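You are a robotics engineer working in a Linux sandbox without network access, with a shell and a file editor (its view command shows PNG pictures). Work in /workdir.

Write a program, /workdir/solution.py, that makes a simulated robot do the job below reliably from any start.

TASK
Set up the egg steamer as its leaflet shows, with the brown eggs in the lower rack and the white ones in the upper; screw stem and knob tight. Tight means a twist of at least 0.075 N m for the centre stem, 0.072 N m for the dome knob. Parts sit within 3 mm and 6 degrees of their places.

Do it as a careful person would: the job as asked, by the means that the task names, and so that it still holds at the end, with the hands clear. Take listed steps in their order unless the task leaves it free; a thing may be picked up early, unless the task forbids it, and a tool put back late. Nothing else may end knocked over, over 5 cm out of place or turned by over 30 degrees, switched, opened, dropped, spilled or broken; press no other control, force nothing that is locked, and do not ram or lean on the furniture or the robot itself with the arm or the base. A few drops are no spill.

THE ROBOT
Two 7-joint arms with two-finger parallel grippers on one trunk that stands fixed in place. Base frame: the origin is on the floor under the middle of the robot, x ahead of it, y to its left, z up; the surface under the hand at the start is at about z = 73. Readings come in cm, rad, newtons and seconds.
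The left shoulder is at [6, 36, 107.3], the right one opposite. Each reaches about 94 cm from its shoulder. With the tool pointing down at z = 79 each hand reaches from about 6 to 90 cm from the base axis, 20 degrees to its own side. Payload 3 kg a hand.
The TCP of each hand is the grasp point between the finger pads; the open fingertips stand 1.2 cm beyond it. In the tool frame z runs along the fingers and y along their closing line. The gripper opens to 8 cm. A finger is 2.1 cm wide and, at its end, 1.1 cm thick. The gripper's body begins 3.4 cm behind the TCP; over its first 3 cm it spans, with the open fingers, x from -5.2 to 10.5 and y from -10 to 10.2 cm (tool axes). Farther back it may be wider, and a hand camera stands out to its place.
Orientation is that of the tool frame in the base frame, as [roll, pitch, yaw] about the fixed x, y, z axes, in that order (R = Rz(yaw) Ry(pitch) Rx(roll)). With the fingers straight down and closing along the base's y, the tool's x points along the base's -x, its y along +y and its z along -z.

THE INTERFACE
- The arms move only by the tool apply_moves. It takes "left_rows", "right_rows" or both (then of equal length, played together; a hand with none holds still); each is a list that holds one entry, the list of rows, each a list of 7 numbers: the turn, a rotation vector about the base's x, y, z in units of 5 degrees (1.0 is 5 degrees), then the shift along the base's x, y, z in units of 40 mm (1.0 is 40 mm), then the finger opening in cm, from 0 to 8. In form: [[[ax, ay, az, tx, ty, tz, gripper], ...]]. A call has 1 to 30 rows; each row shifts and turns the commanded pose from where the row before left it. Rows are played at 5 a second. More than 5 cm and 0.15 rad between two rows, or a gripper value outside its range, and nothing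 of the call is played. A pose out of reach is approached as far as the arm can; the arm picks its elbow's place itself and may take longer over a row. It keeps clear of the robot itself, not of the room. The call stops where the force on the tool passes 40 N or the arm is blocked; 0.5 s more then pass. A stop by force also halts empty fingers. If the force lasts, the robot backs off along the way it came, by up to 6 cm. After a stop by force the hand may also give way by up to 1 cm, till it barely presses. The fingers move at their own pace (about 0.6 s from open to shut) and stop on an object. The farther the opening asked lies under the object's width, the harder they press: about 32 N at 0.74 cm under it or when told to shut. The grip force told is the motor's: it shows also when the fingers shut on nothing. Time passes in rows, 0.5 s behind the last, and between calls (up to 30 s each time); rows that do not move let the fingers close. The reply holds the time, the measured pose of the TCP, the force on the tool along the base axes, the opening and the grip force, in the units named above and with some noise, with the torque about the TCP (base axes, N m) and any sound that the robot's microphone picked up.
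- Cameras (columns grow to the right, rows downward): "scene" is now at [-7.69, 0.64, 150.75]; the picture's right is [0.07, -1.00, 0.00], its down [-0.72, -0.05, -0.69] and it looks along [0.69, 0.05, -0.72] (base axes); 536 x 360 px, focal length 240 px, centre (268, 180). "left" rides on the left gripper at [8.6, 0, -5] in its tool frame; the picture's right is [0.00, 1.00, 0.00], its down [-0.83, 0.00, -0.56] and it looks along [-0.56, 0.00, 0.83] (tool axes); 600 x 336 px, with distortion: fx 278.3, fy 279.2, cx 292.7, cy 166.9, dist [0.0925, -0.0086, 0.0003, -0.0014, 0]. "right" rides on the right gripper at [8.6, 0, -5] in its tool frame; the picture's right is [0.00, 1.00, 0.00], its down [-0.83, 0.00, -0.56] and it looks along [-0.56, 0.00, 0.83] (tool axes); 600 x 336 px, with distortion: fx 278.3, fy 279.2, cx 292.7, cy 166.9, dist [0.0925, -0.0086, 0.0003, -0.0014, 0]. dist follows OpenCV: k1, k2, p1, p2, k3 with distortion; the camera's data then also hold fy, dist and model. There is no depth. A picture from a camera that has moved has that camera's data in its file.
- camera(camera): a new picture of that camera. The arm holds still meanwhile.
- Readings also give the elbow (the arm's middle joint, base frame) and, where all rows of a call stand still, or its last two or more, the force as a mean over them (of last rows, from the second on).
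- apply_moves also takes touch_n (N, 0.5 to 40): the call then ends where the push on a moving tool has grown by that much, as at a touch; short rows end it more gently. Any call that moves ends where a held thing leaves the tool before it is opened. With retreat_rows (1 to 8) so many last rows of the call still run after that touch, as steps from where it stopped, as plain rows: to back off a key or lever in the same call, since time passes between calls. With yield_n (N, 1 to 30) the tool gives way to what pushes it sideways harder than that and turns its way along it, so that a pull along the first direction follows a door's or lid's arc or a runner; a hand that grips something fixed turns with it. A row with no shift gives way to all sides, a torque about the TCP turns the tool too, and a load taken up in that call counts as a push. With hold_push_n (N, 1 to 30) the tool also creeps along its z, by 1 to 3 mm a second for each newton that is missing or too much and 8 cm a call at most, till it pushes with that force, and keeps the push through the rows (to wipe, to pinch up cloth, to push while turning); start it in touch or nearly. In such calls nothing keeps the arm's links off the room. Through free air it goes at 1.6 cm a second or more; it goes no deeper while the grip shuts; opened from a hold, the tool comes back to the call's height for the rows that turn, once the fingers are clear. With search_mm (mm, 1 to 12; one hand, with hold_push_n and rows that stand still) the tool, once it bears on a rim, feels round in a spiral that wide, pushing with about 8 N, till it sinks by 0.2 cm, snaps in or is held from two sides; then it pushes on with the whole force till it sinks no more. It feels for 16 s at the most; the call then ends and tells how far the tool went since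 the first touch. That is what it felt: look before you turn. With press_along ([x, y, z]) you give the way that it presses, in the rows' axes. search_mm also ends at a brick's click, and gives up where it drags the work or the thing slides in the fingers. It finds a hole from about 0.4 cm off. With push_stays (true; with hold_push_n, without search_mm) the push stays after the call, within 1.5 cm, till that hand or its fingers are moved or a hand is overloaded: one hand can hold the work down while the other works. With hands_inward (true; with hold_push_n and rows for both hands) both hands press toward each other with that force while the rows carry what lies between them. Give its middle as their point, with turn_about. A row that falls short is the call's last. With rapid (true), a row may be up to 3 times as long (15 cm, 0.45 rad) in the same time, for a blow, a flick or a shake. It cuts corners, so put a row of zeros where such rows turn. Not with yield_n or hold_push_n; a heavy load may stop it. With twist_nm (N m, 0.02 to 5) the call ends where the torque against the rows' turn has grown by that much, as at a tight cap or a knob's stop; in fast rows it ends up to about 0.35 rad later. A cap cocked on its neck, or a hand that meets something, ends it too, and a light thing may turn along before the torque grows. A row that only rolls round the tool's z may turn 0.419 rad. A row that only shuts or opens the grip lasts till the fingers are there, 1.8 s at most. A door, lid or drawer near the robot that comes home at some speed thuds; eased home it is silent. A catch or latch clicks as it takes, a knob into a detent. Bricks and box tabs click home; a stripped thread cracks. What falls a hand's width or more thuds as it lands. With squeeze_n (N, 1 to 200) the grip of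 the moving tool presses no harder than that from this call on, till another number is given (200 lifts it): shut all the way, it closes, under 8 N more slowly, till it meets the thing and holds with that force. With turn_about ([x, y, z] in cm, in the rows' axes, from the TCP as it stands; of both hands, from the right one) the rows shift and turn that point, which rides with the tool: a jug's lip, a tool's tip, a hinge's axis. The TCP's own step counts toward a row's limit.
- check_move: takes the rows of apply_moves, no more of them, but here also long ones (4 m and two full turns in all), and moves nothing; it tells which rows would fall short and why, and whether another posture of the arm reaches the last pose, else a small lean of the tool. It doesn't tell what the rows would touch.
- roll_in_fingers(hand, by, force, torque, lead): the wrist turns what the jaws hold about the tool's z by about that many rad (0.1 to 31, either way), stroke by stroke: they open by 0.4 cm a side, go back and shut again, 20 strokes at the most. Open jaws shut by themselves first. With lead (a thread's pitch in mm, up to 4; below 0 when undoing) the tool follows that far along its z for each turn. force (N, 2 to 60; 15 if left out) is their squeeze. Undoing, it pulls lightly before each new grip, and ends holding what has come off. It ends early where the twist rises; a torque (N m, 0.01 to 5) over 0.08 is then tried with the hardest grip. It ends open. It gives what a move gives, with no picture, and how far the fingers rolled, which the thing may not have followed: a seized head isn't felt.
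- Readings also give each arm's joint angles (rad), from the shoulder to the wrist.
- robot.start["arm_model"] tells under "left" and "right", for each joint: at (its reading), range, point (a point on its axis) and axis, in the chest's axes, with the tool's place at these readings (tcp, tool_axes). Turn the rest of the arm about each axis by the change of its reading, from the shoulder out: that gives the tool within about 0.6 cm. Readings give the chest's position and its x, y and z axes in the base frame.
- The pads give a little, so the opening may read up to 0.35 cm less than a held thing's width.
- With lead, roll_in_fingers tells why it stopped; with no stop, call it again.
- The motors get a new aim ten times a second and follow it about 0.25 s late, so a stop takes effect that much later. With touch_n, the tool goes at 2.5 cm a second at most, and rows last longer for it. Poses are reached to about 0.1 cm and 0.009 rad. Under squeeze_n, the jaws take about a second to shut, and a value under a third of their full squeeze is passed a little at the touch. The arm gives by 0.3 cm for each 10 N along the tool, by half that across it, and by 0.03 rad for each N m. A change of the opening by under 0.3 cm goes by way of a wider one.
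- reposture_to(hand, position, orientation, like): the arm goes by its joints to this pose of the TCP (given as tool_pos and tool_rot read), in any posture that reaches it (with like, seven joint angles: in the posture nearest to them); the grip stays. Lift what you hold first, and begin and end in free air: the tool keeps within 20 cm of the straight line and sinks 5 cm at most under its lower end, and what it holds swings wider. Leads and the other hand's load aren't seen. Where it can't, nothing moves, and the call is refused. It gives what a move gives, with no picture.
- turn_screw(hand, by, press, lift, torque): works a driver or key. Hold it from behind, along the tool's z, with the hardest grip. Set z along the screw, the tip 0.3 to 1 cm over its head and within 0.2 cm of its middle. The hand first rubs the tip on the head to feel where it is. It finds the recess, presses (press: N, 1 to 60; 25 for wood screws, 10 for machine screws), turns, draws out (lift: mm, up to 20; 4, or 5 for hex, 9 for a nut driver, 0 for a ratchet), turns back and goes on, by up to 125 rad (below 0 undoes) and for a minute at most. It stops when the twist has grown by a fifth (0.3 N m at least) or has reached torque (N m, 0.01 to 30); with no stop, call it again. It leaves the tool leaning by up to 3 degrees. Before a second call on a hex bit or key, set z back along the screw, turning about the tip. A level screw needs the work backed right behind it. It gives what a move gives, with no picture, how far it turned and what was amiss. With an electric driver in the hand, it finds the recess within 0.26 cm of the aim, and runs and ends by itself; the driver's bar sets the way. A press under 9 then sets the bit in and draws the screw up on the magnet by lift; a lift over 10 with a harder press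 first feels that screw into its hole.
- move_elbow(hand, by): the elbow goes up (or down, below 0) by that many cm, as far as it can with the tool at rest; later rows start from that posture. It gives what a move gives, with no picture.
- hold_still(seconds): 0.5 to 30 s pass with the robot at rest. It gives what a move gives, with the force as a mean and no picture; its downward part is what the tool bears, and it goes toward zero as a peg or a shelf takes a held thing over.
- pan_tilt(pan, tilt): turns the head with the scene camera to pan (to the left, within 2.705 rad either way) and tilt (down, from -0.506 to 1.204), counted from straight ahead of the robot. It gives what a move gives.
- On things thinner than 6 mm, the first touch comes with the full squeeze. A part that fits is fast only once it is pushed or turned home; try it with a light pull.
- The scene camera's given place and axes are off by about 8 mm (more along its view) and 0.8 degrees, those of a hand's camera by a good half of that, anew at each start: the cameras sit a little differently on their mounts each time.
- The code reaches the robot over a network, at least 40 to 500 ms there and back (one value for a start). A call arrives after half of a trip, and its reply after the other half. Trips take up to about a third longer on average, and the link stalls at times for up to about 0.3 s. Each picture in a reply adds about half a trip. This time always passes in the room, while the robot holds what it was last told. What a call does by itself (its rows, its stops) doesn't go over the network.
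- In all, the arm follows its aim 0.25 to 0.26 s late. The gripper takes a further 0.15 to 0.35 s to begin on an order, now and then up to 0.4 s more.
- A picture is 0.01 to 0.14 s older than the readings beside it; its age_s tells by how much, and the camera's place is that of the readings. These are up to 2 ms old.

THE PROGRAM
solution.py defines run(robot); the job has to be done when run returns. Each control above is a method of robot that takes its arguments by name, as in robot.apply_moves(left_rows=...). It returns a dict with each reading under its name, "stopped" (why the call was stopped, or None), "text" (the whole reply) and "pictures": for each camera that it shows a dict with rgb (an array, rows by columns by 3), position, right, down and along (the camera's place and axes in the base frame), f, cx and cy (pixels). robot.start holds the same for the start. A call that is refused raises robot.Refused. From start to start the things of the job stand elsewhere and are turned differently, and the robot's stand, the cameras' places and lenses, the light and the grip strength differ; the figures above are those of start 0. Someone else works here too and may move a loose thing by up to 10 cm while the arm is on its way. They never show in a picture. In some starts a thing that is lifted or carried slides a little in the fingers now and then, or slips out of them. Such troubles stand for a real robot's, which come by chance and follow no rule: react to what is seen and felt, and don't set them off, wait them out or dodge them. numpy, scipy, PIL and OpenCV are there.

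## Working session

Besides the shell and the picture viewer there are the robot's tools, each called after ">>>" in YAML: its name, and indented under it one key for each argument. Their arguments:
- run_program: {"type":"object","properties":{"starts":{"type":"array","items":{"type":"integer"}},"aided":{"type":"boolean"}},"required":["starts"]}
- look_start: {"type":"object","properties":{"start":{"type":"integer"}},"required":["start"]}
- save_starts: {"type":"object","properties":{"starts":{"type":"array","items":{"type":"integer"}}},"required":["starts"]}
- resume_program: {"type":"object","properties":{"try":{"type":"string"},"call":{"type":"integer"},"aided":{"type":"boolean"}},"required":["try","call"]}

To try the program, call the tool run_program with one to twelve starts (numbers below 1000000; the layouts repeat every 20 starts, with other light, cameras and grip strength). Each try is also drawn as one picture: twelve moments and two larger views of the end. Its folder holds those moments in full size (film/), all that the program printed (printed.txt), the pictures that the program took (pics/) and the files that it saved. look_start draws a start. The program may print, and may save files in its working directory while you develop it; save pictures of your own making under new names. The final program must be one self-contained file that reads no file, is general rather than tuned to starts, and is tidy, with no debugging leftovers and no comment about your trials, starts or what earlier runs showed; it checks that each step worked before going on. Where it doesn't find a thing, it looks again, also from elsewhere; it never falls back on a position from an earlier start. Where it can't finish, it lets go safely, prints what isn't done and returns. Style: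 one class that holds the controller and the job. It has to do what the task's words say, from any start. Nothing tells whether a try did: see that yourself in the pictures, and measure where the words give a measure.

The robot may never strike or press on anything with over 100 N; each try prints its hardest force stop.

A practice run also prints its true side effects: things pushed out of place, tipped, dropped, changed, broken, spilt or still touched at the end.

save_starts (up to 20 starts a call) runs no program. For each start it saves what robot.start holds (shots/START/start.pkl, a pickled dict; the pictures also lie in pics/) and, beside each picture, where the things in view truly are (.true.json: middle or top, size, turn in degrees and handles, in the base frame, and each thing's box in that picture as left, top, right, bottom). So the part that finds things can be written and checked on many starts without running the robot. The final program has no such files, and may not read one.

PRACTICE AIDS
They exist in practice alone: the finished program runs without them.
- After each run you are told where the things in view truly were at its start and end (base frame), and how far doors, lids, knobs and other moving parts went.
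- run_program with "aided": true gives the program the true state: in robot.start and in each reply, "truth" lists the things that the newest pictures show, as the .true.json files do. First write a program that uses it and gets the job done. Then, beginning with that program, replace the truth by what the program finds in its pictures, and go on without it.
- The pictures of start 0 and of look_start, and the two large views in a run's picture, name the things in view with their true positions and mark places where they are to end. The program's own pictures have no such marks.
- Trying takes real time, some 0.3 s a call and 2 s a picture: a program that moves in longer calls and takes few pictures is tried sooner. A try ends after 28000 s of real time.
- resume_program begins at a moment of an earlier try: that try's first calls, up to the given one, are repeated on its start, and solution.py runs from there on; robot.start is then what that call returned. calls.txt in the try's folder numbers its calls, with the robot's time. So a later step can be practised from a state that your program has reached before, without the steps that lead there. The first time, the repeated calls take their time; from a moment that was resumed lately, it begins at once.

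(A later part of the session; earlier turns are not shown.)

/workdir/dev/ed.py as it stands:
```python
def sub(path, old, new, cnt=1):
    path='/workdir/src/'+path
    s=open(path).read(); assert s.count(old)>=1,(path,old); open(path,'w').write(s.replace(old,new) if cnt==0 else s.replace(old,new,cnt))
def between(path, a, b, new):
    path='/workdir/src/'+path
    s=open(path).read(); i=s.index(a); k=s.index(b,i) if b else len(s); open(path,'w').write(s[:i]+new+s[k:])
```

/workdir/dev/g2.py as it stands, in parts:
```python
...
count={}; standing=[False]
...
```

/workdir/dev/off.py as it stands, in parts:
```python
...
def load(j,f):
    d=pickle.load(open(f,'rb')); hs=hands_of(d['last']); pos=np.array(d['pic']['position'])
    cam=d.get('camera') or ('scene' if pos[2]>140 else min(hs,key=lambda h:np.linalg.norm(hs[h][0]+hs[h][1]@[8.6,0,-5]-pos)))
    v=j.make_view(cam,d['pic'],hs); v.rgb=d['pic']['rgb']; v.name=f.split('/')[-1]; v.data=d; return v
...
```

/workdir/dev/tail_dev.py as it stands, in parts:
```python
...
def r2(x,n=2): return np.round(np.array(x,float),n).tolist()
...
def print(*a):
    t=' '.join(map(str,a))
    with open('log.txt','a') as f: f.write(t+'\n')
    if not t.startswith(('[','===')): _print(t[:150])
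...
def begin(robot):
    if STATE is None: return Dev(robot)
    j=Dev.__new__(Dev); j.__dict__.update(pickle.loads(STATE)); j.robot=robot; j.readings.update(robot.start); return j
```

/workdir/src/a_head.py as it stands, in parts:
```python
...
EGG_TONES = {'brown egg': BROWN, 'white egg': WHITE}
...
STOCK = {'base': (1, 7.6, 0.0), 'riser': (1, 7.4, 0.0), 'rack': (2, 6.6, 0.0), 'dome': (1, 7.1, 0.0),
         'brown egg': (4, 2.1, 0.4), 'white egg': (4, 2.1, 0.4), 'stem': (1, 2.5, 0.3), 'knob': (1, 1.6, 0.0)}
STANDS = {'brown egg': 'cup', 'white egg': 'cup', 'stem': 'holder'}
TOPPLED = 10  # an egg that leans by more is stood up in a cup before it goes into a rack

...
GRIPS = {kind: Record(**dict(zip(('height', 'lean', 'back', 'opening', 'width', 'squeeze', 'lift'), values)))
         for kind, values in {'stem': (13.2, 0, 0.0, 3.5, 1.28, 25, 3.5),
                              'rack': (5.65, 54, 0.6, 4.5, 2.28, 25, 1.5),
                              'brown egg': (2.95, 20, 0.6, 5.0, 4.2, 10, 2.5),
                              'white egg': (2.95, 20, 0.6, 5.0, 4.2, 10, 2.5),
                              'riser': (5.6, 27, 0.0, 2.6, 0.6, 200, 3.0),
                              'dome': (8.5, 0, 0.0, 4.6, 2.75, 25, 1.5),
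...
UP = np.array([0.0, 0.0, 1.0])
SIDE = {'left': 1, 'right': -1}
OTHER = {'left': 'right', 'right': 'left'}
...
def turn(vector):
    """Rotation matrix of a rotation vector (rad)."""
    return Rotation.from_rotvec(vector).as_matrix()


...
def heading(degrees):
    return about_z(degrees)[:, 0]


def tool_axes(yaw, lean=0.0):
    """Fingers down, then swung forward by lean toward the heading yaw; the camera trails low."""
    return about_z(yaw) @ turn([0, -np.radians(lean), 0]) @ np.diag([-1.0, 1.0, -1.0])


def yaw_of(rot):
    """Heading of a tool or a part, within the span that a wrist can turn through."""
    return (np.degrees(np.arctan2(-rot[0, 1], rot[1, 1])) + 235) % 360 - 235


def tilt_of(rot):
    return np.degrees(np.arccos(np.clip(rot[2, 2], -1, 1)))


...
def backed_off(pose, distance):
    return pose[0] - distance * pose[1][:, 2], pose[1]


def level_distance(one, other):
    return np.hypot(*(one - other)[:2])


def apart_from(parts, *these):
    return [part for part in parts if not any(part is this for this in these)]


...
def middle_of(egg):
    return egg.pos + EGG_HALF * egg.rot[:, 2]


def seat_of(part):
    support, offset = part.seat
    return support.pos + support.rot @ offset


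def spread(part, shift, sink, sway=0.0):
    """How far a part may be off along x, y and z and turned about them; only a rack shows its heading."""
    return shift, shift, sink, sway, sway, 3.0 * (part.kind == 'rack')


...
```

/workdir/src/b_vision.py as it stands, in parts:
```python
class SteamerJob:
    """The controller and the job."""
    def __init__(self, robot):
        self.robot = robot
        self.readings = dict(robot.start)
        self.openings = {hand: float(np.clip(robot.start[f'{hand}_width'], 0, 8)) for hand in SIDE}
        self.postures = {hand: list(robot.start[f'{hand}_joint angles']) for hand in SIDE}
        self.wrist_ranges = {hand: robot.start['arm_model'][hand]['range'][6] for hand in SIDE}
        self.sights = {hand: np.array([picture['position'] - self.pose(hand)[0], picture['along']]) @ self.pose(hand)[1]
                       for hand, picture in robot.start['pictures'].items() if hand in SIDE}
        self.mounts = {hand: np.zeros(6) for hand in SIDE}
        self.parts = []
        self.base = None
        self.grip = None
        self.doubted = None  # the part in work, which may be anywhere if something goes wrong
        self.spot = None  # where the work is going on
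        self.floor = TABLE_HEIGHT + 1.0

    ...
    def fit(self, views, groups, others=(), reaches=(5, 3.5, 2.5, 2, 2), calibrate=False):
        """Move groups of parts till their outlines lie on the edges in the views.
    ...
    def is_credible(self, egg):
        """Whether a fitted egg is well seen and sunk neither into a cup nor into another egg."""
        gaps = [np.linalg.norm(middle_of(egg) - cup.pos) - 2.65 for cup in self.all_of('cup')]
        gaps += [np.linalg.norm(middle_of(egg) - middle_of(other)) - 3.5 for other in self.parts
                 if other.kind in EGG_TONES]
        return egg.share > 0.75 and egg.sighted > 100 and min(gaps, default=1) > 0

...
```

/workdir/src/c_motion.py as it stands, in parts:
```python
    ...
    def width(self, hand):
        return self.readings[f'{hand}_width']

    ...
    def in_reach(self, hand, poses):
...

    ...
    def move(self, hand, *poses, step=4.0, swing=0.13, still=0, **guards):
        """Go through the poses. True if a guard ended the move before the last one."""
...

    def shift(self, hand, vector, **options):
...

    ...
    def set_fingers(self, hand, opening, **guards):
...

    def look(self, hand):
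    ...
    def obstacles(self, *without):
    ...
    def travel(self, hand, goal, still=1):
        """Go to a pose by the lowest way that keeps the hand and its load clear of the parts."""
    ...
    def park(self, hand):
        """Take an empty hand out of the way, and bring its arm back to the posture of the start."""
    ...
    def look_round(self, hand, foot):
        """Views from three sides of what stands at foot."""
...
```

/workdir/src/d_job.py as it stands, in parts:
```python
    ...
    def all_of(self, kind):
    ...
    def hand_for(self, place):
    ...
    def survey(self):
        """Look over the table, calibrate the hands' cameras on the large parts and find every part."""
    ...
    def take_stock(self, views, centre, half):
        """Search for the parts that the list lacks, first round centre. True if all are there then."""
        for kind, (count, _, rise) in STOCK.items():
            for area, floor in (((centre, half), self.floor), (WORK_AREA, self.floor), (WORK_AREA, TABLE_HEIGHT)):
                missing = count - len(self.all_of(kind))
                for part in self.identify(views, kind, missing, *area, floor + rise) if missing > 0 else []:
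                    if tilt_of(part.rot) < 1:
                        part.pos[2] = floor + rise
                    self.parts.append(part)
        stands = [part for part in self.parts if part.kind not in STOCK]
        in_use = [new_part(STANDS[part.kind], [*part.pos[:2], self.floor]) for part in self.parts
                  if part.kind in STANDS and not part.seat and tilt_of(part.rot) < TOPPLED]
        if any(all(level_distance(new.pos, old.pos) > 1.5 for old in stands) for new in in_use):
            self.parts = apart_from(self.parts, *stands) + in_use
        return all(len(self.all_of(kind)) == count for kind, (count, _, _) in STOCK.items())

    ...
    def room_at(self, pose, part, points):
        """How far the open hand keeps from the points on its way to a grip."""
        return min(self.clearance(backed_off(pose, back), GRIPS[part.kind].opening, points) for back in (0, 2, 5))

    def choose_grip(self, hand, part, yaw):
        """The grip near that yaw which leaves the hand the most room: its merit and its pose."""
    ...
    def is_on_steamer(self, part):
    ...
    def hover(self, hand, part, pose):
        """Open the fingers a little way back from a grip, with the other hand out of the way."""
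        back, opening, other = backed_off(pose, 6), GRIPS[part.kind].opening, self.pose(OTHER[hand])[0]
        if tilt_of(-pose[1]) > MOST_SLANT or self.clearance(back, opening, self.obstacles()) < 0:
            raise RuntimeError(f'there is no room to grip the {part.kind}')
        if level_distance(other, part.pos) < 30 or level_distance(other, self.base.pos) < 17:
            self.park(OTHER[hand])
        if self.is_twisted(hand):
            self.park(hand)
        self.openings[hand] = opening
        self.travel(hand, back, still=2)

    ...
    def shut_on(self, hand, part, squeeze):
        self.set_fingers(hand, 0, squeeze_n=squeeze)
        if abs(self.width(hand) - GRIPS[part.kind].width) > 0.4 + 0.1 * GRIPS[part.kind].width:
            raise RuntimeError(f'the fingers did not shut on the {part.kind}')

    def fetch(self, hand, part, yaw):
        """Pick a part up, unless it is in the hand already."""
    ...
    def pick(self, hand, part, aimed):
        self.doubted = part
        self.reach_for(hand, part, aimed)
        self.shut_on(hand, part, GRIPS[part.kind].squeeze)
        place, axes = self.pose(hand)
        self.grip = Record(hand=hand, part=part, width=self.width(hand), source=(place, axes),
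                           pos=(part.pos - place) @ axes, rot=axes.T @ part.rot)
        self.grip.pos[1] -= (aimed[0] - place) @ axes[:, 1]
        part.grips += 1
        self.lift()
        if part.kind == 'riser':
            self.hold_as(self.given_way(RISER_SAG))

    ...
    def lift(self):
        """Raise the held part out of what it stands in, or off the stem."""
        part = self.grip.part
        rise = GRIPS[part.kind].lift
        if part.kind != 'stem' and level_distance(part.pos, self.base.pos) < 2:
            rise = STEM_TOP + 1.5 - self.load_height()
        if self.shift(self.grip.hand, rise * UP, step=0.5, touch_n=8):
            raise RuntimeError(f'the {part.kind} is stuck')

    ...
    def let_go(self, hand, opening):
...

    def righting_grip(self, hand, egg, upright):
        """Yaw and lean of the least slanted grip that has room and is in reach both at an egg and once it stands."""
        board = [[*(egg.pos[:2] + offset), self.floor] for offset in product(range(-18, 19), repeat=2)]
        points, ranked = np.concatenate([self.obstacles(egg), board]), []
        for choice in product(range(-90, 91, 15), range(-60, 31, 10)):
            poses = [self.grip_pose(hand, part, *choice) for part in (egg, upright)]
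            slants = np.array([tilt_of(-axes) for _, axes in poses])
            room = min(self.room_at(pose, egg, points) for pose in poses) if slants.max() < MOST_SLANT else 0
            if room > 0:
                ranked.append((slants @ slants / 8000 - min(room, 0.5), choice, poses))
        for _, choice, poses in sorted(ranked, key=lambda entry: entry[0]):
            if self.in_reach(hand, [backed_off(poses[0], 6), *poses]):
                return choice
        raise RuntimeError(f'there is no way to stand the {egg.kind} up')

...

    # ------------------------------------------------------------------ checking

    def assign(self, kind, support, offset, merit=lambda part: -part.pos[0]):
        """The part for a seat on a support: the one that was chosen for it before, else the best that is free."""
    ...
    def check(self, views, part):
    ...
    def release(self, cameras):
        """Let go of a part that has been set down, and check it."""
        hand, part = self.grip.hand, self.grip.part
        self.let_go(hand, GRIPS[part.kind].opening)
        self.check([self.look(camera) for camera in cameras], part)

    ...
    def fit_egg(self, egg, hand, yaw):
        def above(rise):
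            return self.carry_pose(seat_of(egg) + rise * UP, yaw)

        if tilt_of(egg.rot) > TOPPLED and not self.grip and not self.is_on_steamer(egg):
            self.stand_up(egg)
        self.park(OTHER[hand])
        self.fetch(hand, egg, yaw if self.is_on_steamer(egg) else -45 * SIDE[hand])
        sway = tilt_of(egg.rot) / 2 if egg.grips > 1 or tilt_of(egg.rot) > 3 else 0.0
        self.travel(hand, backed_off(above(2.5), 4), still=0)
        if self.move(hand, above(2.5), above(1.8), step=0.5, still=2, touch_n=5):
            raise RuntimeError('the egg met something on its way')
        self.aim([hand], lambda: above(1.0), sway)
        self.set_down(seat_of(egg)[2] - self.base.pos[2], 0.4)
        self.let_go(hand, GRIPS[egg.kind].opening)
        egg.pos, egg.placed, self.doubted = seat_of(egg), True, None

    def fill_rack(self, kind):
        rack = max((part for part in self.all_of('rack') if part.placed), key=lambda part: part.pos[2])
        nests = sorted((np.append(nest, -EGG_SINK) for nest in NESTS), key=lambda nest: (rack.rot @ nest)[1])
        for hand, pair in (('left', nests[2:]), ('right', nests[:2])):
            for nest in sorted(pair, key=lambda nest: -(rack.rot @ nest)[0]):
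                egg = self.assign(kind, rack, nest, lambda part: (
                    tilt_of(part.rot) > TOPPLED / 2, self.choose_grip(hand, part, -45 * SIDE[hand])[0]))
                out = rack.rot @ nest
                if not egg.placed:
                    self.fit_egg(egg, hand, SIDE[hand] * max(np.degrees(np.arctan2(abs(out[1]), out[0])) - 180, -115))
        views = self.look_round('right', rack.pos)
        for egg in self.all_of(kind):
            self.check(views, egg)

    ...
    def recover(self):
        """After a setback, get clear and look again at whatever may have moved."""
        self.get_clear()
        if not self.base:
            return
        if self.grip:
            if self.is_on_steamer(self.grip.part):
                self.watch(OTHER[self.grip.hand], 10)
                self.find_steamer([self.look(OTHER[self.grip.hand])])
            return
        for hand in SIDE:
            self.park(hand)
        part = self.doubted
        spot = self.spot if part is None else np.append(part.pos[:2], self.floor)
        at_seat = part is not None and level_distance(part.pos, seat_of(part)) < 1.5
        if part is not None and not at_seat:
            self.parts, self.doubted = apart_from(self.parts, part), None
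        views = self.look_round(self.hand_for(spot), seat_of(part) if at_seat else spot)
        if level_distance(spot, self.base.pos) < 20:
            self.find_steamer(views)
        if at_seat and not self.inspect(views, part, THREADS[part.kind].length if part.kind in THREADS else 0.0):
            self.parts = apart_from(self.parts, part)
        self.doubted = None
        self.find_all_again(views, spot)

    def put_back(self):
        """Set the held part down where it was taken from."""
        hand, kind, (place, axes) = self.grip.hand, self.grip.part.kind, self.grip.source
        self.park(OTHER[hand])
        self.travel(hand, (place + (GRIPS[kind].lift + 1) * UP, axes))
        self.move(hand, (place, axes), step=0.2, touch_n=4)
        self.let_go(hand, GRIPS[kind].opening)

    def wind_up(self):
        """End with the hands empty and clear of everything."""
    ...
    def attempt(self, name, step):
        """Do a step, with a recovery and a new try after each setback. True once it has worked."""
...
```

View /workdir/dev/v.png

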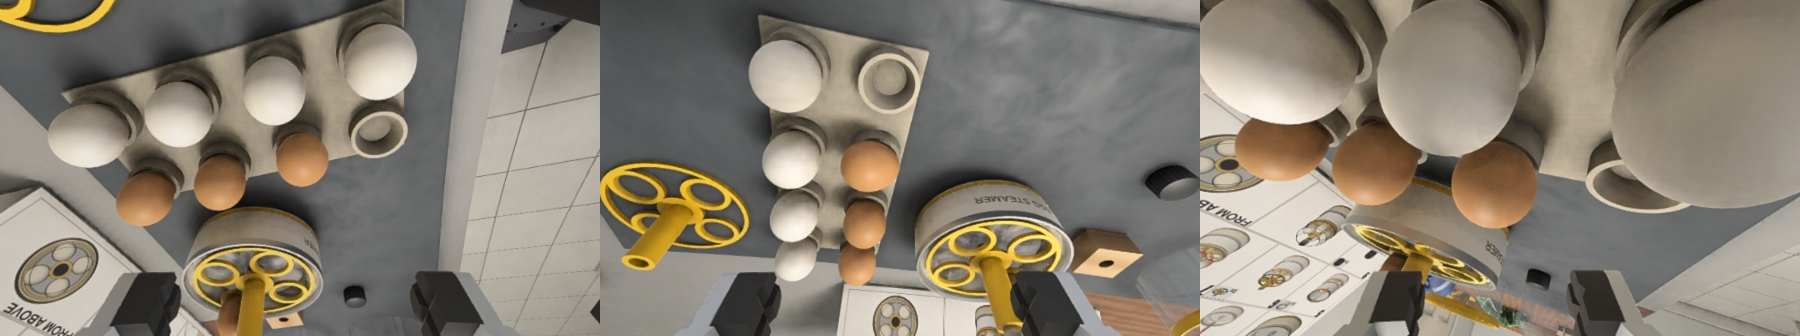

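```bash
cd /workdir && cp -r src src_053 && python - <<'EOF'
exec(open('dev/ed.py').read())
sub('a_head.py',"""                              'riser': (5.6, 27,""","""                              'fallen egg': (2.95, 0, 0.4, 5.4, 4.4, 10, 2.5),
                              'riser': (5.6, 27,""")
sub('a_head.py',"""def seat_of(part):""","""def has_fallen(part):
    return part.kind in EGG_TONES and tilt_of(part.rot) > TOPPLED


def style_of(part):
    return GRIPS['fallen egg' if has_fallen(part) else part.kind]


def seat_of(part):""")
sub('d_job.py',"backed_off(pose, back), GRIPS[part.kind].opening, points)","backed_off(pose, back), style_of(part).opening, points)")
sub('d_job.py',"backed_off(pose, 6), GRIPS[part.kind].opening, self.pose","backed_off(pose, 6), style_of(part).opening, self.pose")
sub('d_job.py',"abs(self.width(hand) - GRIPS[part.kind].width) > 0.4 + 0.1 * GRIPS[part.kind].width","abs(self.width(hand) - style_of(part).width) > 0.4 + 0.1 * style_of(part).width")
between('d_job.py',"    def righting_grip(","    # ------------------------------------------------------------------ checking",'''    def level_grips(self, egg, middle):
        """The grips round middle that have room and a level closing line: what each costs, and its pose."""
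        board = [[*(middle[:2] + offset), self.floor] for offset in product(range(-18, 19, 2), repeat=2)]
        points, grips = np.concatenate([self.obstacles(egg), board]), []
        for yaw, lean in product(range(-105, 106, 15), range(-35, 36, 5)):
            pose = backed_off((middle, tool_axes(yaw, lean)), style_of(egg).back)
            room = self.room_at(pose, egg, points)
            if room > 0.1:
                # A little chance keeps a grip that has failed from being chosen each time.
                grips.append((abs(lean) / 10 + abs(yaw) / 50 - 15 * min(room, 0.6) + 3 * self.chance.random(), pose))
        return grips

    def plan_righting(self, hand, egg):
        """A grip for a fallen egg, and the pose over an empty cup at which that grip holds it most nearly upright."""
        others = apart_from([part for part in self.parts if part.kind in EGG_TONES], egg)
        empty = [cup for cup in self.all_of('cup') if all(level_distance(cup.pos, other.pos) > 3 for other in others)]
        height, axis, plans = style_of(egg).height, egg.rot[:, 2], []
        puts = [put for cup in sorted(empty, key=lambda cup: level_distance(cup.pos, egg.pos))[:2]
                for put in self.level_grips(egg, cup.pos + (STOCK[egg.kind][2] + height) * UP)]
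        for cost, grip in self.level_grips(egg, egg.pos + height * axis):
            held = axis @ grip[1]
            skew = np.degrees(np.arcsin(abs(held[1])))
            if skew < 30:
                plans += [(cost + more + skew / 2 + np.degrees(np.arccos(min(put[1][2] @ held, 1))), grip, put)
                          for more, put in puts]
        for _, grip, put in sorted(plans, key=lambda plan: plan[0])[:200:5]:
            if self.in_reach(hand, [backed_off(grip, 6), grip, put]):
                return grip, put
        raise RuntimeError(f'there is no way to stand the {egg.kind} up')

    def stand_up(self, egg):
        """Turn a fallen egg toward upright, as far as one grip allows, and set it in an empty cup."""
        hand, self.doubted = self.hand_for(egg.pos), egg
        grip, (place, axes) = self.plan_righting(hand, egg)
        self.pick(hand, egg, grip)
        self.travel(hand, (place + 2.5 * UP, axes))
        self.shift(hand, -3 * UP, step=0.2, touch_n=3)
        self.let_go(hand, GRIPS['fallen egg'].opening)
        views = self.look_round(self.hand_for(egg.pos), np.append(egg.pos[:2], self.floor))
        self.fit(views, [([egg], spread(egg, 0.3, 0.2, 15))], self.parts, reaches=(9, 6, 4, 2.5, 2))
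        if not self.is_credible(egg):
            raise RuntimeError(f'the {egg.kind} is not where it was set down')

''')
sub('d_job.py',"""        if tilt_of(egg.rot) > TOPPLED and not self.grip and not self.is_on_steamer(egg):
            self.stand_up(egg)
""","""        for rounds in count(1):
            if self.grip or self.is_on_steamer(egg) or not has_fallen(egg):
                break
            if rounds > 3:
                raise RuntimeError(f'the {egg.kind} does not stand up')
            self.stand_up(egg)
""")
sub('b_vision.py',"""        self.parts = []
""","""        self.chance = np.random.default_rng(0)
        self.parts = []
""")
EOF
grep -n "count" src/*.py | head -40
```

```text
src/a_head.py:17:REVERSED = np.array([0, 0.4, 0, 0, 0.3, 1])  # how much an edge of the opposite sense counts
src/a_head.py:173:    count = int(np.ceil(max(np.linalg.norm(end[0] - start[0]) / step, angle / swing, 1)))
src/a_head.py:175:            for t in np.arange(1, count + 1) / count]
src/b_vision.py:181:        counts = [int(np.ceil(2 * side / step / tile)) for side in half]
src/b_vision.py:182:        xs, ys = (middle + step * (np.arange(count * tile) - count * tile / 2) for middle, count in zip(centre, counts))
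src/b_vision.py:184:        for view, i, j in ((v, i, j) for v in views for i in range(counts[0]) for j in range(counts[1])):
src/b_vision.py:239:    def search(self, views, kind, known, count, centre, half, height, least=0.25):
src/b_vision.py:251:        while len(found) < count and match.max() > least:
src/b_vision.py:276:        for count in range(1, len(views) + 1 if marks else 0):
src/b_vision.py:277:            self.fit(views[:count], groups, reaches=(6, 4, 2.5), calibrate=True)
src/b_vision.py:280:    def identify(self, views, kind, count, centre, half, height):
src/b_vision.py:281:        """Up to count parts of a kind, chosen among the best matches by how well their outlines fit."""
src/b_vision.py:282:        found = self.search(views[::2] if len(views) > 4 else views, kind, self.parts, count + 3, centre, half, height)
src/b_vision.py:290:        return sorted(found, key=lambda part: -part.share - part.match)[:count]
src/c_motion.py:34:        count = max(map(len, rows.values())) + still
src/c_motion.py:35:        padded = {hand: [[*map(float, row), self.openings[hand]] for row in own + [[0] * 6] * (count - len(own))]
src/c_motion.py:37:        for first in range(0, count, 30):
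src/d_job.py:53:        for kind, (count, _, rise) in STOCK.items():
src/d_job.py:55:                missing = count - len(self.all_of(kind))
src/d_job.py:65:        return all(len(self.all_of(kind)) == count for kind, (count, _, _) in STOCK.items())
src/d_job.py:270:        hops = [radius * heading(angle) for radius, count in ((0.0, 1), (0.17, 6), (0.34, 10))
src/d_job.py:271:                for angle in np.arange(count) * 360 / count]
src/d_job.py:354:        """Measure a part at its seat; it counts as placed if it sits well, at most play higher. True if it is there."""
src/d_job.py:391:        count = max(int(np.ceil(abs(degrees) / rate)), 1)
src/d_job.py:392:        row = [*(self.pose(hand)[1][:, 2] * degrees / count / 5), 0, 0, 0]
src/d_job.py:393:        return self.play({hand: [row] * count}, **guards)
src/d_job.py:499:        for rounds in count(1):
```

```bash
cd /workdir && python - <<'EOF'
exec(open('dev/ed.py').read())
sub('d_job.py',"""        for rounds in count(1):
            if self.grip or self.is_on_steamer(egg) or not has_fallen(egg):
                break
            if rounds > 3:
                raise RuntimeError(f'the {egg.kind} does not stand up')
            self.stand_up(egg)
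""","""        if has_fallen(egg) and not self.grip and not self.is_on_steamer(egg):
            self.stand_up(egg)
""")
between('d_job.py',"        for _, grip, put in sorted(plans","    # ------------------------------------------------------------------ checking",'''        while plans:
            poses = min(plans, key=lambda plan: plan[0])[1:]
            beyond = next((pose for pose in poses if not self.in_reach(hand, [backed_off(pose, 6), pose])), None)
            if beyond is None:
                return poses
            plans = [plan for plan in plans if plan[1] is not beyond and plan[2] is not beyond]
        raise RuntimeError(f'there is no way to stand the {egg.kind} up')

    def stand_up(self, egg):
        """Stand a fallen egg in an empty cup; each grip turns it as far toward upright as there is room for."""
        for _ in range(3):
            hand, self.doubted = self.hand_for(egg.pos), egg
            grip, (place, axes) = self.plan_righting(hand, egg)
            self.pick(hand, egg, grip)
            self.travel(hand, (place + 2.5 * UP, axes))
            self.shift(hand, -3 * UP, step=0.2, touch_n=3)
            self.let_go(hand, self.grip.style.opening)
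            views = self.look_round(self.hand_for(place), np.append(place[:2], self.floor))
            self.fit(views, [([egg], spread(egg, 0.3, 0.2, 15))], self.parts, reaches=(9, 6, 4, 2.5, 2))
            if not self.is_credible(egg):
                raise RuntimeError(f'the {egg.kind} is not where it was set down')
            if not has_fallen(egg):
                return
        raise RuntimeError(f'the {egg.kind} does not stand up')

''')
sub('d_job.py',"""        self.grip = Record(hand=hand, part=part, width=self.width(hand), source=(place, axes),""","""        self.grip = Record(hand=hand, part=part, style=style_of(part), width=self.width(hand), source=(place, axes),""")
sub('d_job.py',"self.shut_on(hand, part, GRIPS[part.kind].squeeze)","self.shut_on(hand, part, style_of(part).squeeze)")
sub('d_job.py',"""        part = self.grip.part
        rise = GRIPS[part.kind].lift
""","""        part, rise = self.grip.part, self.grip.style.lift
""")
sub('d_job.py',"""        self.let_go(hand, GRIPS[part.kind].opening)
        self.check([self.look(camera) for camera in cameras], part)""","""        self.let_go(hand, self.grip.style.opening)
        self.check([self.look(camera) for camera in cameras], part)""")
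sub('d_job.py',"""        hand, kind, (place, axes) = self.grip.hand, self.grip.part.kind, self.grip.source
        self.park(OTHER[hand])
        self.travel(hand, (place + (GRIPS[kind].lift + 1) * UP, axes))
        self.move(hand, (place, axes), step=0.2, touch_n=4)
        self.let_go(hand, GRIPS[kind].opening)""","""        hand, style, (place, axes) = self.grip.hand, self.grip.style, self.grip.source
        self.park(OTHER[hand])
        self.travel(hand, (place + (style.lift + 1) * UP, axes))
        self.move(hand, (place, axes), step=0.2, touch_n=4)
        self.let_go(hand, style.opening)""")
sub('d_job.py',"""            return
        if self.grip:
            if self.is_on_steamer(self.grip.part):""","""            return
        if self.grip and self.grip.style is GRIPS['fallen egg']:
            self.put_back()
        if self.grip:
            if self.is_on_steamer(self.grip.part):""")
sub('a_head.py',"""def has_fallen(part):
    return part.kind in EGG_TONES and tilt_of(part.rot) > TOPPLED
""","""def has_fallen(part):
    return part.kind in EGG_TONES and tilt_of(part.rot) > TOPPLED
""")
EOF
cat > dev/g3.py <<'EOF'
# offline: plan righting in saved states for many leans
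import pickle,sys,time,numpy as np
src=''.join(open(f'/workdir/src/{n}.py').read() for n in('a_head','b_vision','c_motion','d_job'))
exec(src)
d=pickle.load(open(sys.argv[1],'rb'))
j=SteamerJob.__new__(SteamerJob); j.__dict__.update(d); j.chance=np.random.default_rng(0)
j.in_reach=lambda h,p:True
rng=np.random.default_rng(1)
eggs=[p for p in j.parts if p.kind in EGG_TONES and not p.placed]
fails=0
for k in range(int(sys.argv[2])):
    egg=eggs[rng.integers(len(eggs))]; old=egg.pos,egg.rot
    cup=min(j.all_of('cup'),key=lambda c:level_distance(c.pos,middle_of(egg)))
    t=rng.choice([12,20,30,35,56]); a=rng.uniform(0,360)
    egg.rot=turn(np.radians(t)*heading(a)); egg.pos=cup.pos+3.1*UP-2.8*egg.rot[:,2]
    out=[]; t0=time.time()
    try:
        for r in range(4):
            g,p=j.plan_righting('right',egg)
            R=p[1]@g[1].T; egg.pos=p[0]+R@(egg.pos-g[0]); egg.rot=R@egg.rot
            out.append('(%d,%d)->(%d,%d)@%s: %.0f'%(yaw_of(g[1]),tilt_of(-g[1]),yaw_of(p[1]),tilt_of(-p[1]),np.round(p[0][:2]),tilt_of(egg.rot)))
            if not has_fallen(egg): break
    except RuntimeError as e: out.append('FAIL'); fails+=1
    print(np.round(cup.pos[:2]),t,'%.0f'%a,out,'%.1fs'%(time.time()-t0))
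    egg.pos,egg.rot=old
print('fails',fails)
EOF
python dev/g3.py runs/053_start13/state_setback229.pkl 30
```

```text
Still running in the background as job /tmp/bash_jobs.1000/ca695ccf950b (pid 7059).
```

```bash
cd /workdir; J=/tmp/bash_jobs.1000/ca695ccf950b; ls $J; cat $J/rc 2>/dev/null; cat $J/stdout | tail -40; cat $J/stderr | tail; ps aux | grep -c "g3.py"; nproc; grep -n "plan_righting\|style" src/*.py | head -30
```

```text
pid
stderr
stdout
waiter
2
2
src/a_head.py:195:def style_of(part):
src/d_job.py:123:        style, axes = GRIPS[part.kind], righting(part.rot[:, 2]).T @ tool_axes(yaw, lean)
src/d_job.py:125:        return backed_off((part.pos + style.height * part.rot[:, 2] + aside * axes[:, 1], axes), style.back)
src/d_job.py:129:        return min(self.clearance(backed_off(pose, back), style_of(part).opening, points) for back in (0, 2, 5))
src/d_job.py:144:        back, opening, other = backed_off(pose, 6), style_of(part).opening, self.pose(OTHER[hand])[0]
src/d_job.py:168:        if abs(self.width(hand) - style_of(part).width) > 0.4 + 0.1 * style_of(part).width:
src/d_job.py:179:        self.shut_on(hand, part, style_of(part).squeeze)
src/d_job.py:181:        self.grip = Record(hand=hand, part=part, style=style_of(part), width=self.width(hand), source=(place, axes),
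src/d_job.py:197:        part, rise = self.grip.part, self.grip.style.lift
src/d_job.py:304:            pose = backed_off((middle, tool_axes(yaw, lean)), style_of(egg).back)
src/d_job.py:311:    def plan_righting(self, hand, egg):
src/d_job.py:315:        height, axis, plans = style_of(egg).height, egg.rot[:, 2], []
src/d_job.py:336:            grip, (place, axes) = self.plan_righting(hand, egg)
src/d_job.py:340:            self.let_go(hand, self.grip.style.opening)
src/d_job.py:385:        self.let_go(hand, self.grip.style.opening)
src/d_job.py:604:        if self.grip and self.grip.style is GRIPS['fallen egg']:
src/d_job.py:628:        hand, style, (place, axes) = self.grip.hand, self.grip.style, self.grip.source
src/d_job.py:630:        self.travel(hand, (place + (style.lift + 1) * UP, axes))
src/d_job.py:632:        self.let_go(hand, style.opening)
```

```bash
cd /workdir && kill -- -$(cat /tmp/bash_jobs.1000/ca695ccf950b/pid); sleep 1; timeout 300 python -u -m cProfile -s tottime dev/g3.py runs/053_start13/state_setback229.pkl 1 2>&1 | head -24
```

```text
[ 60. -16.] 30 342 ['(60,4)->(30,24)@[54. -9.]: 6'] 22.3s
fails 0
         631880 function calls (617231 primitive calls) in 23.342 seconds

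   Ordered by: internal time

   ncalls  tottime  percall  cumtime  percall filename:lineno(function)
     6080    9.772    0.002    9.772    0.002 {method 'reduce' of 'numpy.ufunc' objects}
     2025    7.928    0.004   19.876    0.010 <string>:332(gap_to_boxes)
     2025    1.112    0.001   21.793    0.011 <string>:756(clearance)
     6755    1.109    0.000    1.109    0.000 _methods.py:98(_clip)
     2025    0.955    0.000    3.541    0.002 _linalg.py:2623(norm)
     2071    0.627    0.000    0.627    0.000 <string>:158(level_distance)
    64/61    0.137    0.002    0.148    0.002 {built-in method _imp.create_dynamic}
     2025    0.133    0.000    0.178    0.000 <string>:312(finger_boxes)
        1    0.087    0.087   22.316   22.316 <string>:1124(plan_righting)
      363    0.066    0.000    0.066    0.000 {built-in method marshal.loads}
    378/1    0.064    0.000   23.344   23.344 {built-in method builtins.exec}
     1352    0.064    0.000    0.064    0.000 <string>:113(turn)
      716    0.063    0.000    0.063    0.000 {method 'read' of '_io.BufferedReader' objects}
     2705    0.046    0.000    0.130    0.000 <string>:141(tilt_of)
     2702    0.043    0.000    0.043    0.000 <string>:154(backed_off)
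     4050    0.033    0.000    1.109    0.000 {method 'clip' of 'numpy.ndarray' objects}
     2030    0.032    0.000    0.127    0.000 fromnumeric.py:69(_wrapreduction)bash: kill: (-7059) - No such process
```

```bash
cat /tmp/bash_jobs.1000/ca695ccf950b/stdout
```

```text
[ 60. -16.] 30 342 ['(60,4)->(30,24)@[54. -9.]: 6'] 22.1s
[74. -9.] 12 342 ['(60,0)->(60,9)@[74. -9.]: 3'] 28.3s
[67. -9.] 20 152 ['(60,9)->(-45,9)@[67. -9.]: 1'] 29.7s
[67. -9.] 56 147 ['(60,9)->(-45,34)@[53. -9.]: 11', '(-60,9)->(45,0)@[53. -9.]: 1'] 54.8s
[ 74. -16.] 30 10 ['(105,20)->(-30,9)@[ 75. -16.]: 3'] 24.2s
[60. -9.] 35 194 ['(105,15)->(-30,20)@[53. -9.]: 1'] 28.0s
[ 67. -16.] 20 284 ['(30,9)->(-45,9)@[ 68. -16.]: 6'] 25.4s
[74. -9.] 20 163 ['(60,9)->(-30,9)@[53. -9.]: 5'] 27.7s
[60. -9.] 12 145 ['(60,0)->(-30,9)@[60. -9.]: 2'] 26.3s
[60. -9.] 20 94 ['(30,9)->(45,4)@[60. -9.]: 9'] 26.6s
[74. -9.] 35 101 ['(15,20)->(-30,15)@[53. -9.]: 2'] 26.7s
[ 60. -16.] 30 353 ['(60,0)->(30,24)@[54. -9.]: 12', '(105,4)->(30,4)@[ 60. -16.]: 2'] 40.1s
[ 67. -16.] 56 261 ['(-30,4)->(105,34)@[53. -9.]: 22', '(-30,0)->(-30,20)@[53. -9.]: 3'] 46.8s
[ 53. -16.] 30 100 ['(15,0)->(-15,29)@[53. -9.]: 3'] 17.5s
[ 67. -16.] 12 349 ['(60,9)->(-45,0)@[53. -9.]: 4'] 25.7s
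[ 53. -16.] 30 42 ['(-45,0)->(45,29)@[ 53. -16.]: 2'] 17.3s
[ 53. -16.] 35 280 ['(15,24)->(0,9)@[54. -9.]: 3'] 16.2s
[ 53. -16.] 35 330 ['(60,20)->(-30,15)@[54. -9.]: 0'] 17.5s
[ 53. -16.] 12 190 ['(-60,4)->(30,4)@[53. -9.]: 4'] 17.4s
[60. -9.] 30 22 ['(-60,4)->(-90,34)@[53. -9.]: 4'] 26.8s
[ 60. -16.] 35 307 ['(30,15)->(105,20)@[53. -9.]: 4'] 21.7s
[67. -9.] 30 94 ['(30,0)->(-30,24)@[53. -9.]: 13', '(75,9)->(-45,4)@[67. -9.]: 2'] 51.9s
[ 53. -16.] 56 183 ['(105,20)->(-45,34)@[ 53. -16.]: 10'] 16.0s
[ 74. -16.] 30 271 ['(30,9)->(-45,15)@[ 75. -16.]: 14', '(45,4)->(30,9)@[ 74. -16.]: 2'] 46.9s
[74. -9.] 12 295 ['(30,0)->(30,9)@[54. -9.]: 2'] 25.6s
[74. -9.] 35 283 ['(30,4)->(90,34)@[53. -9.]: 10', '(30,4)->(60,15)@[54. -9.]: 1'] 50.6s
[60. -9.] 12 289 ['(30,9)->(60,20)@[54. -9.]: 3'] 25.7s
[ 53. -16.] 12 29 ['(-60,0)->(-30,9)@[ 53. -16.]: 2'] 17.2s
[67. -9.] 56 310 ['(45,9)->(90,34)@[53. -9.]: 12', '(75,9)->(-45,0)@[53. -9.]: 2'] 52.6s
[ 67. -16.] 56 170 ['(60,4)->(-45,34)@[53. -9.]: 22', '(30,9)->(30,9)@[ 67. -16.]: 9'] 47.4s
fails 0
```

```bash
cd /workdir && python - <<'EOF'
exec(open('dev/ed.py').read())
between('a_head.py',"    local = ((points - pose[0]) @ pose[1])[:, None]",None,'''    local = (pose[1].T @ (points - pose[0]).T)[:, None]
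    low, high = boxes.transpose(1, 2, 0)[..., None]
    beyond = np.maximum(low - local, local - high)
    return np.min(np.linalg.norm(beyond.clip(0), axis=0) + beyond.max(axis=0).clip(None, 0), initial=99.0)
''')
EOF
tail -12 src/a_head.py; head -4 src/b_vision.py; timeout 300 python -u dev/g3.py runs/053_start13/state_setback229.pkl 3; grep -h "found .*\(brown\|white\)\|STOOD\|^DROP" runs/0[3-5]*/log.txt | grep -o "T(tilt [0-9]*" | sort | uniq -c | sort -k3 -n | awk '{printf "%s:%s ", $3, $1}'
```

```text
                   for _, outer, bottom, top, *rest in TUBES[kind] + GLASS.get(kind, [])
                   for z in np.linspace(bottom, top, 2 + int((top - bottom) / min(outer, 0.9)))]
    return np.array([[x + radius * np.cos(a), y + radius * np.sin(a), z] for radius, z, x, y in circles
                     for a in np.linspace(0, 2 * np.pi, 8 + int(8 * radius), endpoint=False)])


def gap_to_boxes(points, pose, boxes):
    """Least distance from points to boxes that are given in the frame of pose; below 0 inside."""
    local = (pose[1].T @ (points - pose[0]).T)[:, None]
    low, high = boxes.transpose(1, 2, 0)[..., None]
    beyond = np.maximum(low - local, local - high)
    return np.min(np.linalg.norm(beyond.clip(0), axis=0) + beyond.max(axis=0).clip(None, 0), initial=99.0)
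class SteamerJob:
    """The controller and the job."""

    def __init__(self, robot):
[ 60. -16.] 30 342 ['(60,4)->(30,24)@[54. -9.]: 6'] 11.2s
[74. -9.] 12 342 ['(60,0)->(60,9)@[74. -9.]: 3'] 12.1s
[67. -9.] 20 152 ['(60,9)->(-45,9)@[67. -9.]: 1'] 11.8s
fails 0
0:118 12:1 14:2 15:2 16:1 22:1 24:1 26:1 27:1 29:4 30:1 31:13 32:3 33:1 36:1 56:10 57:10 
```

```bash
cd /workdir && printf '\n\n' >> src/a_head.py && python - <<'EOF'
exec(open('dev/ed.py').read())
sub('a_head.py',"TOPPLED = 10  #","TOPPLED = 7  #")
sub('d_job.py',"""                egg = self.assign(kind, rack, nest, lambda part: (
                    tilt_of(part.rot) > TOPPLED / 2, self.choose_grip(hand, part, -45 * SIDE[hand])[0]))""",
"""                egg = self.assign(kind, rack, nest, lambda part: (
                    has_fallen(part), self.choose_grip(hand, part, -45 * SIDE[hand])[0]))""")
sub('d_job.py',"not part.seat and tilt_of(part.rot) < TOPPLED]","not part.seat and not has_fallen(part)]")
EOF
cat > dev/g4.py <<'EOF'
rng=np.random.default_rng()
def run(robot):
    j=begin(robot); j.survey()
    spots=[p.pos.copy() for p in j.parts if p.kind in EGG_TONES]
    for k in rng.permutation(8)[:6]:
        p=min((q for q in j.parts if q.kind in EGG_TONES),key=lambda q:level_distance(q.pos,spots[k]))
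        p.seat=(j.base,30*UP); first=[True]
        def step():
            if first[0]:
                first[0]=False
                hand='right'; j.park('left'); j.fetch(hand,p,45)
                up=rng.uniform(0,7); off=rng.uniform(1.0,2.6)*heading(rng.uniform(0,360))
                j.shift(hand,up*UP,step=3); j.shift(hand,off)
                j.grip=None; j.set_fingers(hand,5.4)
                print('INJECT',p.kind,r2(spots[k][:2],0),'h%.0f off%s'%(up+2.5,r2(off[:2],1)))
                raise RuntimeError('injected')
            for q in list(j.parts):
                if has_fallen(q): q.seat=(j.base,30*UP); j.stand_up(q); q.seat=None
        if not j.attempt('x',step): print('GAVE UP'); break
    j.wind_up(); print('END')
EOF
dev/mk.sh dev/g4.py
```

```text
1581 solution.py
```

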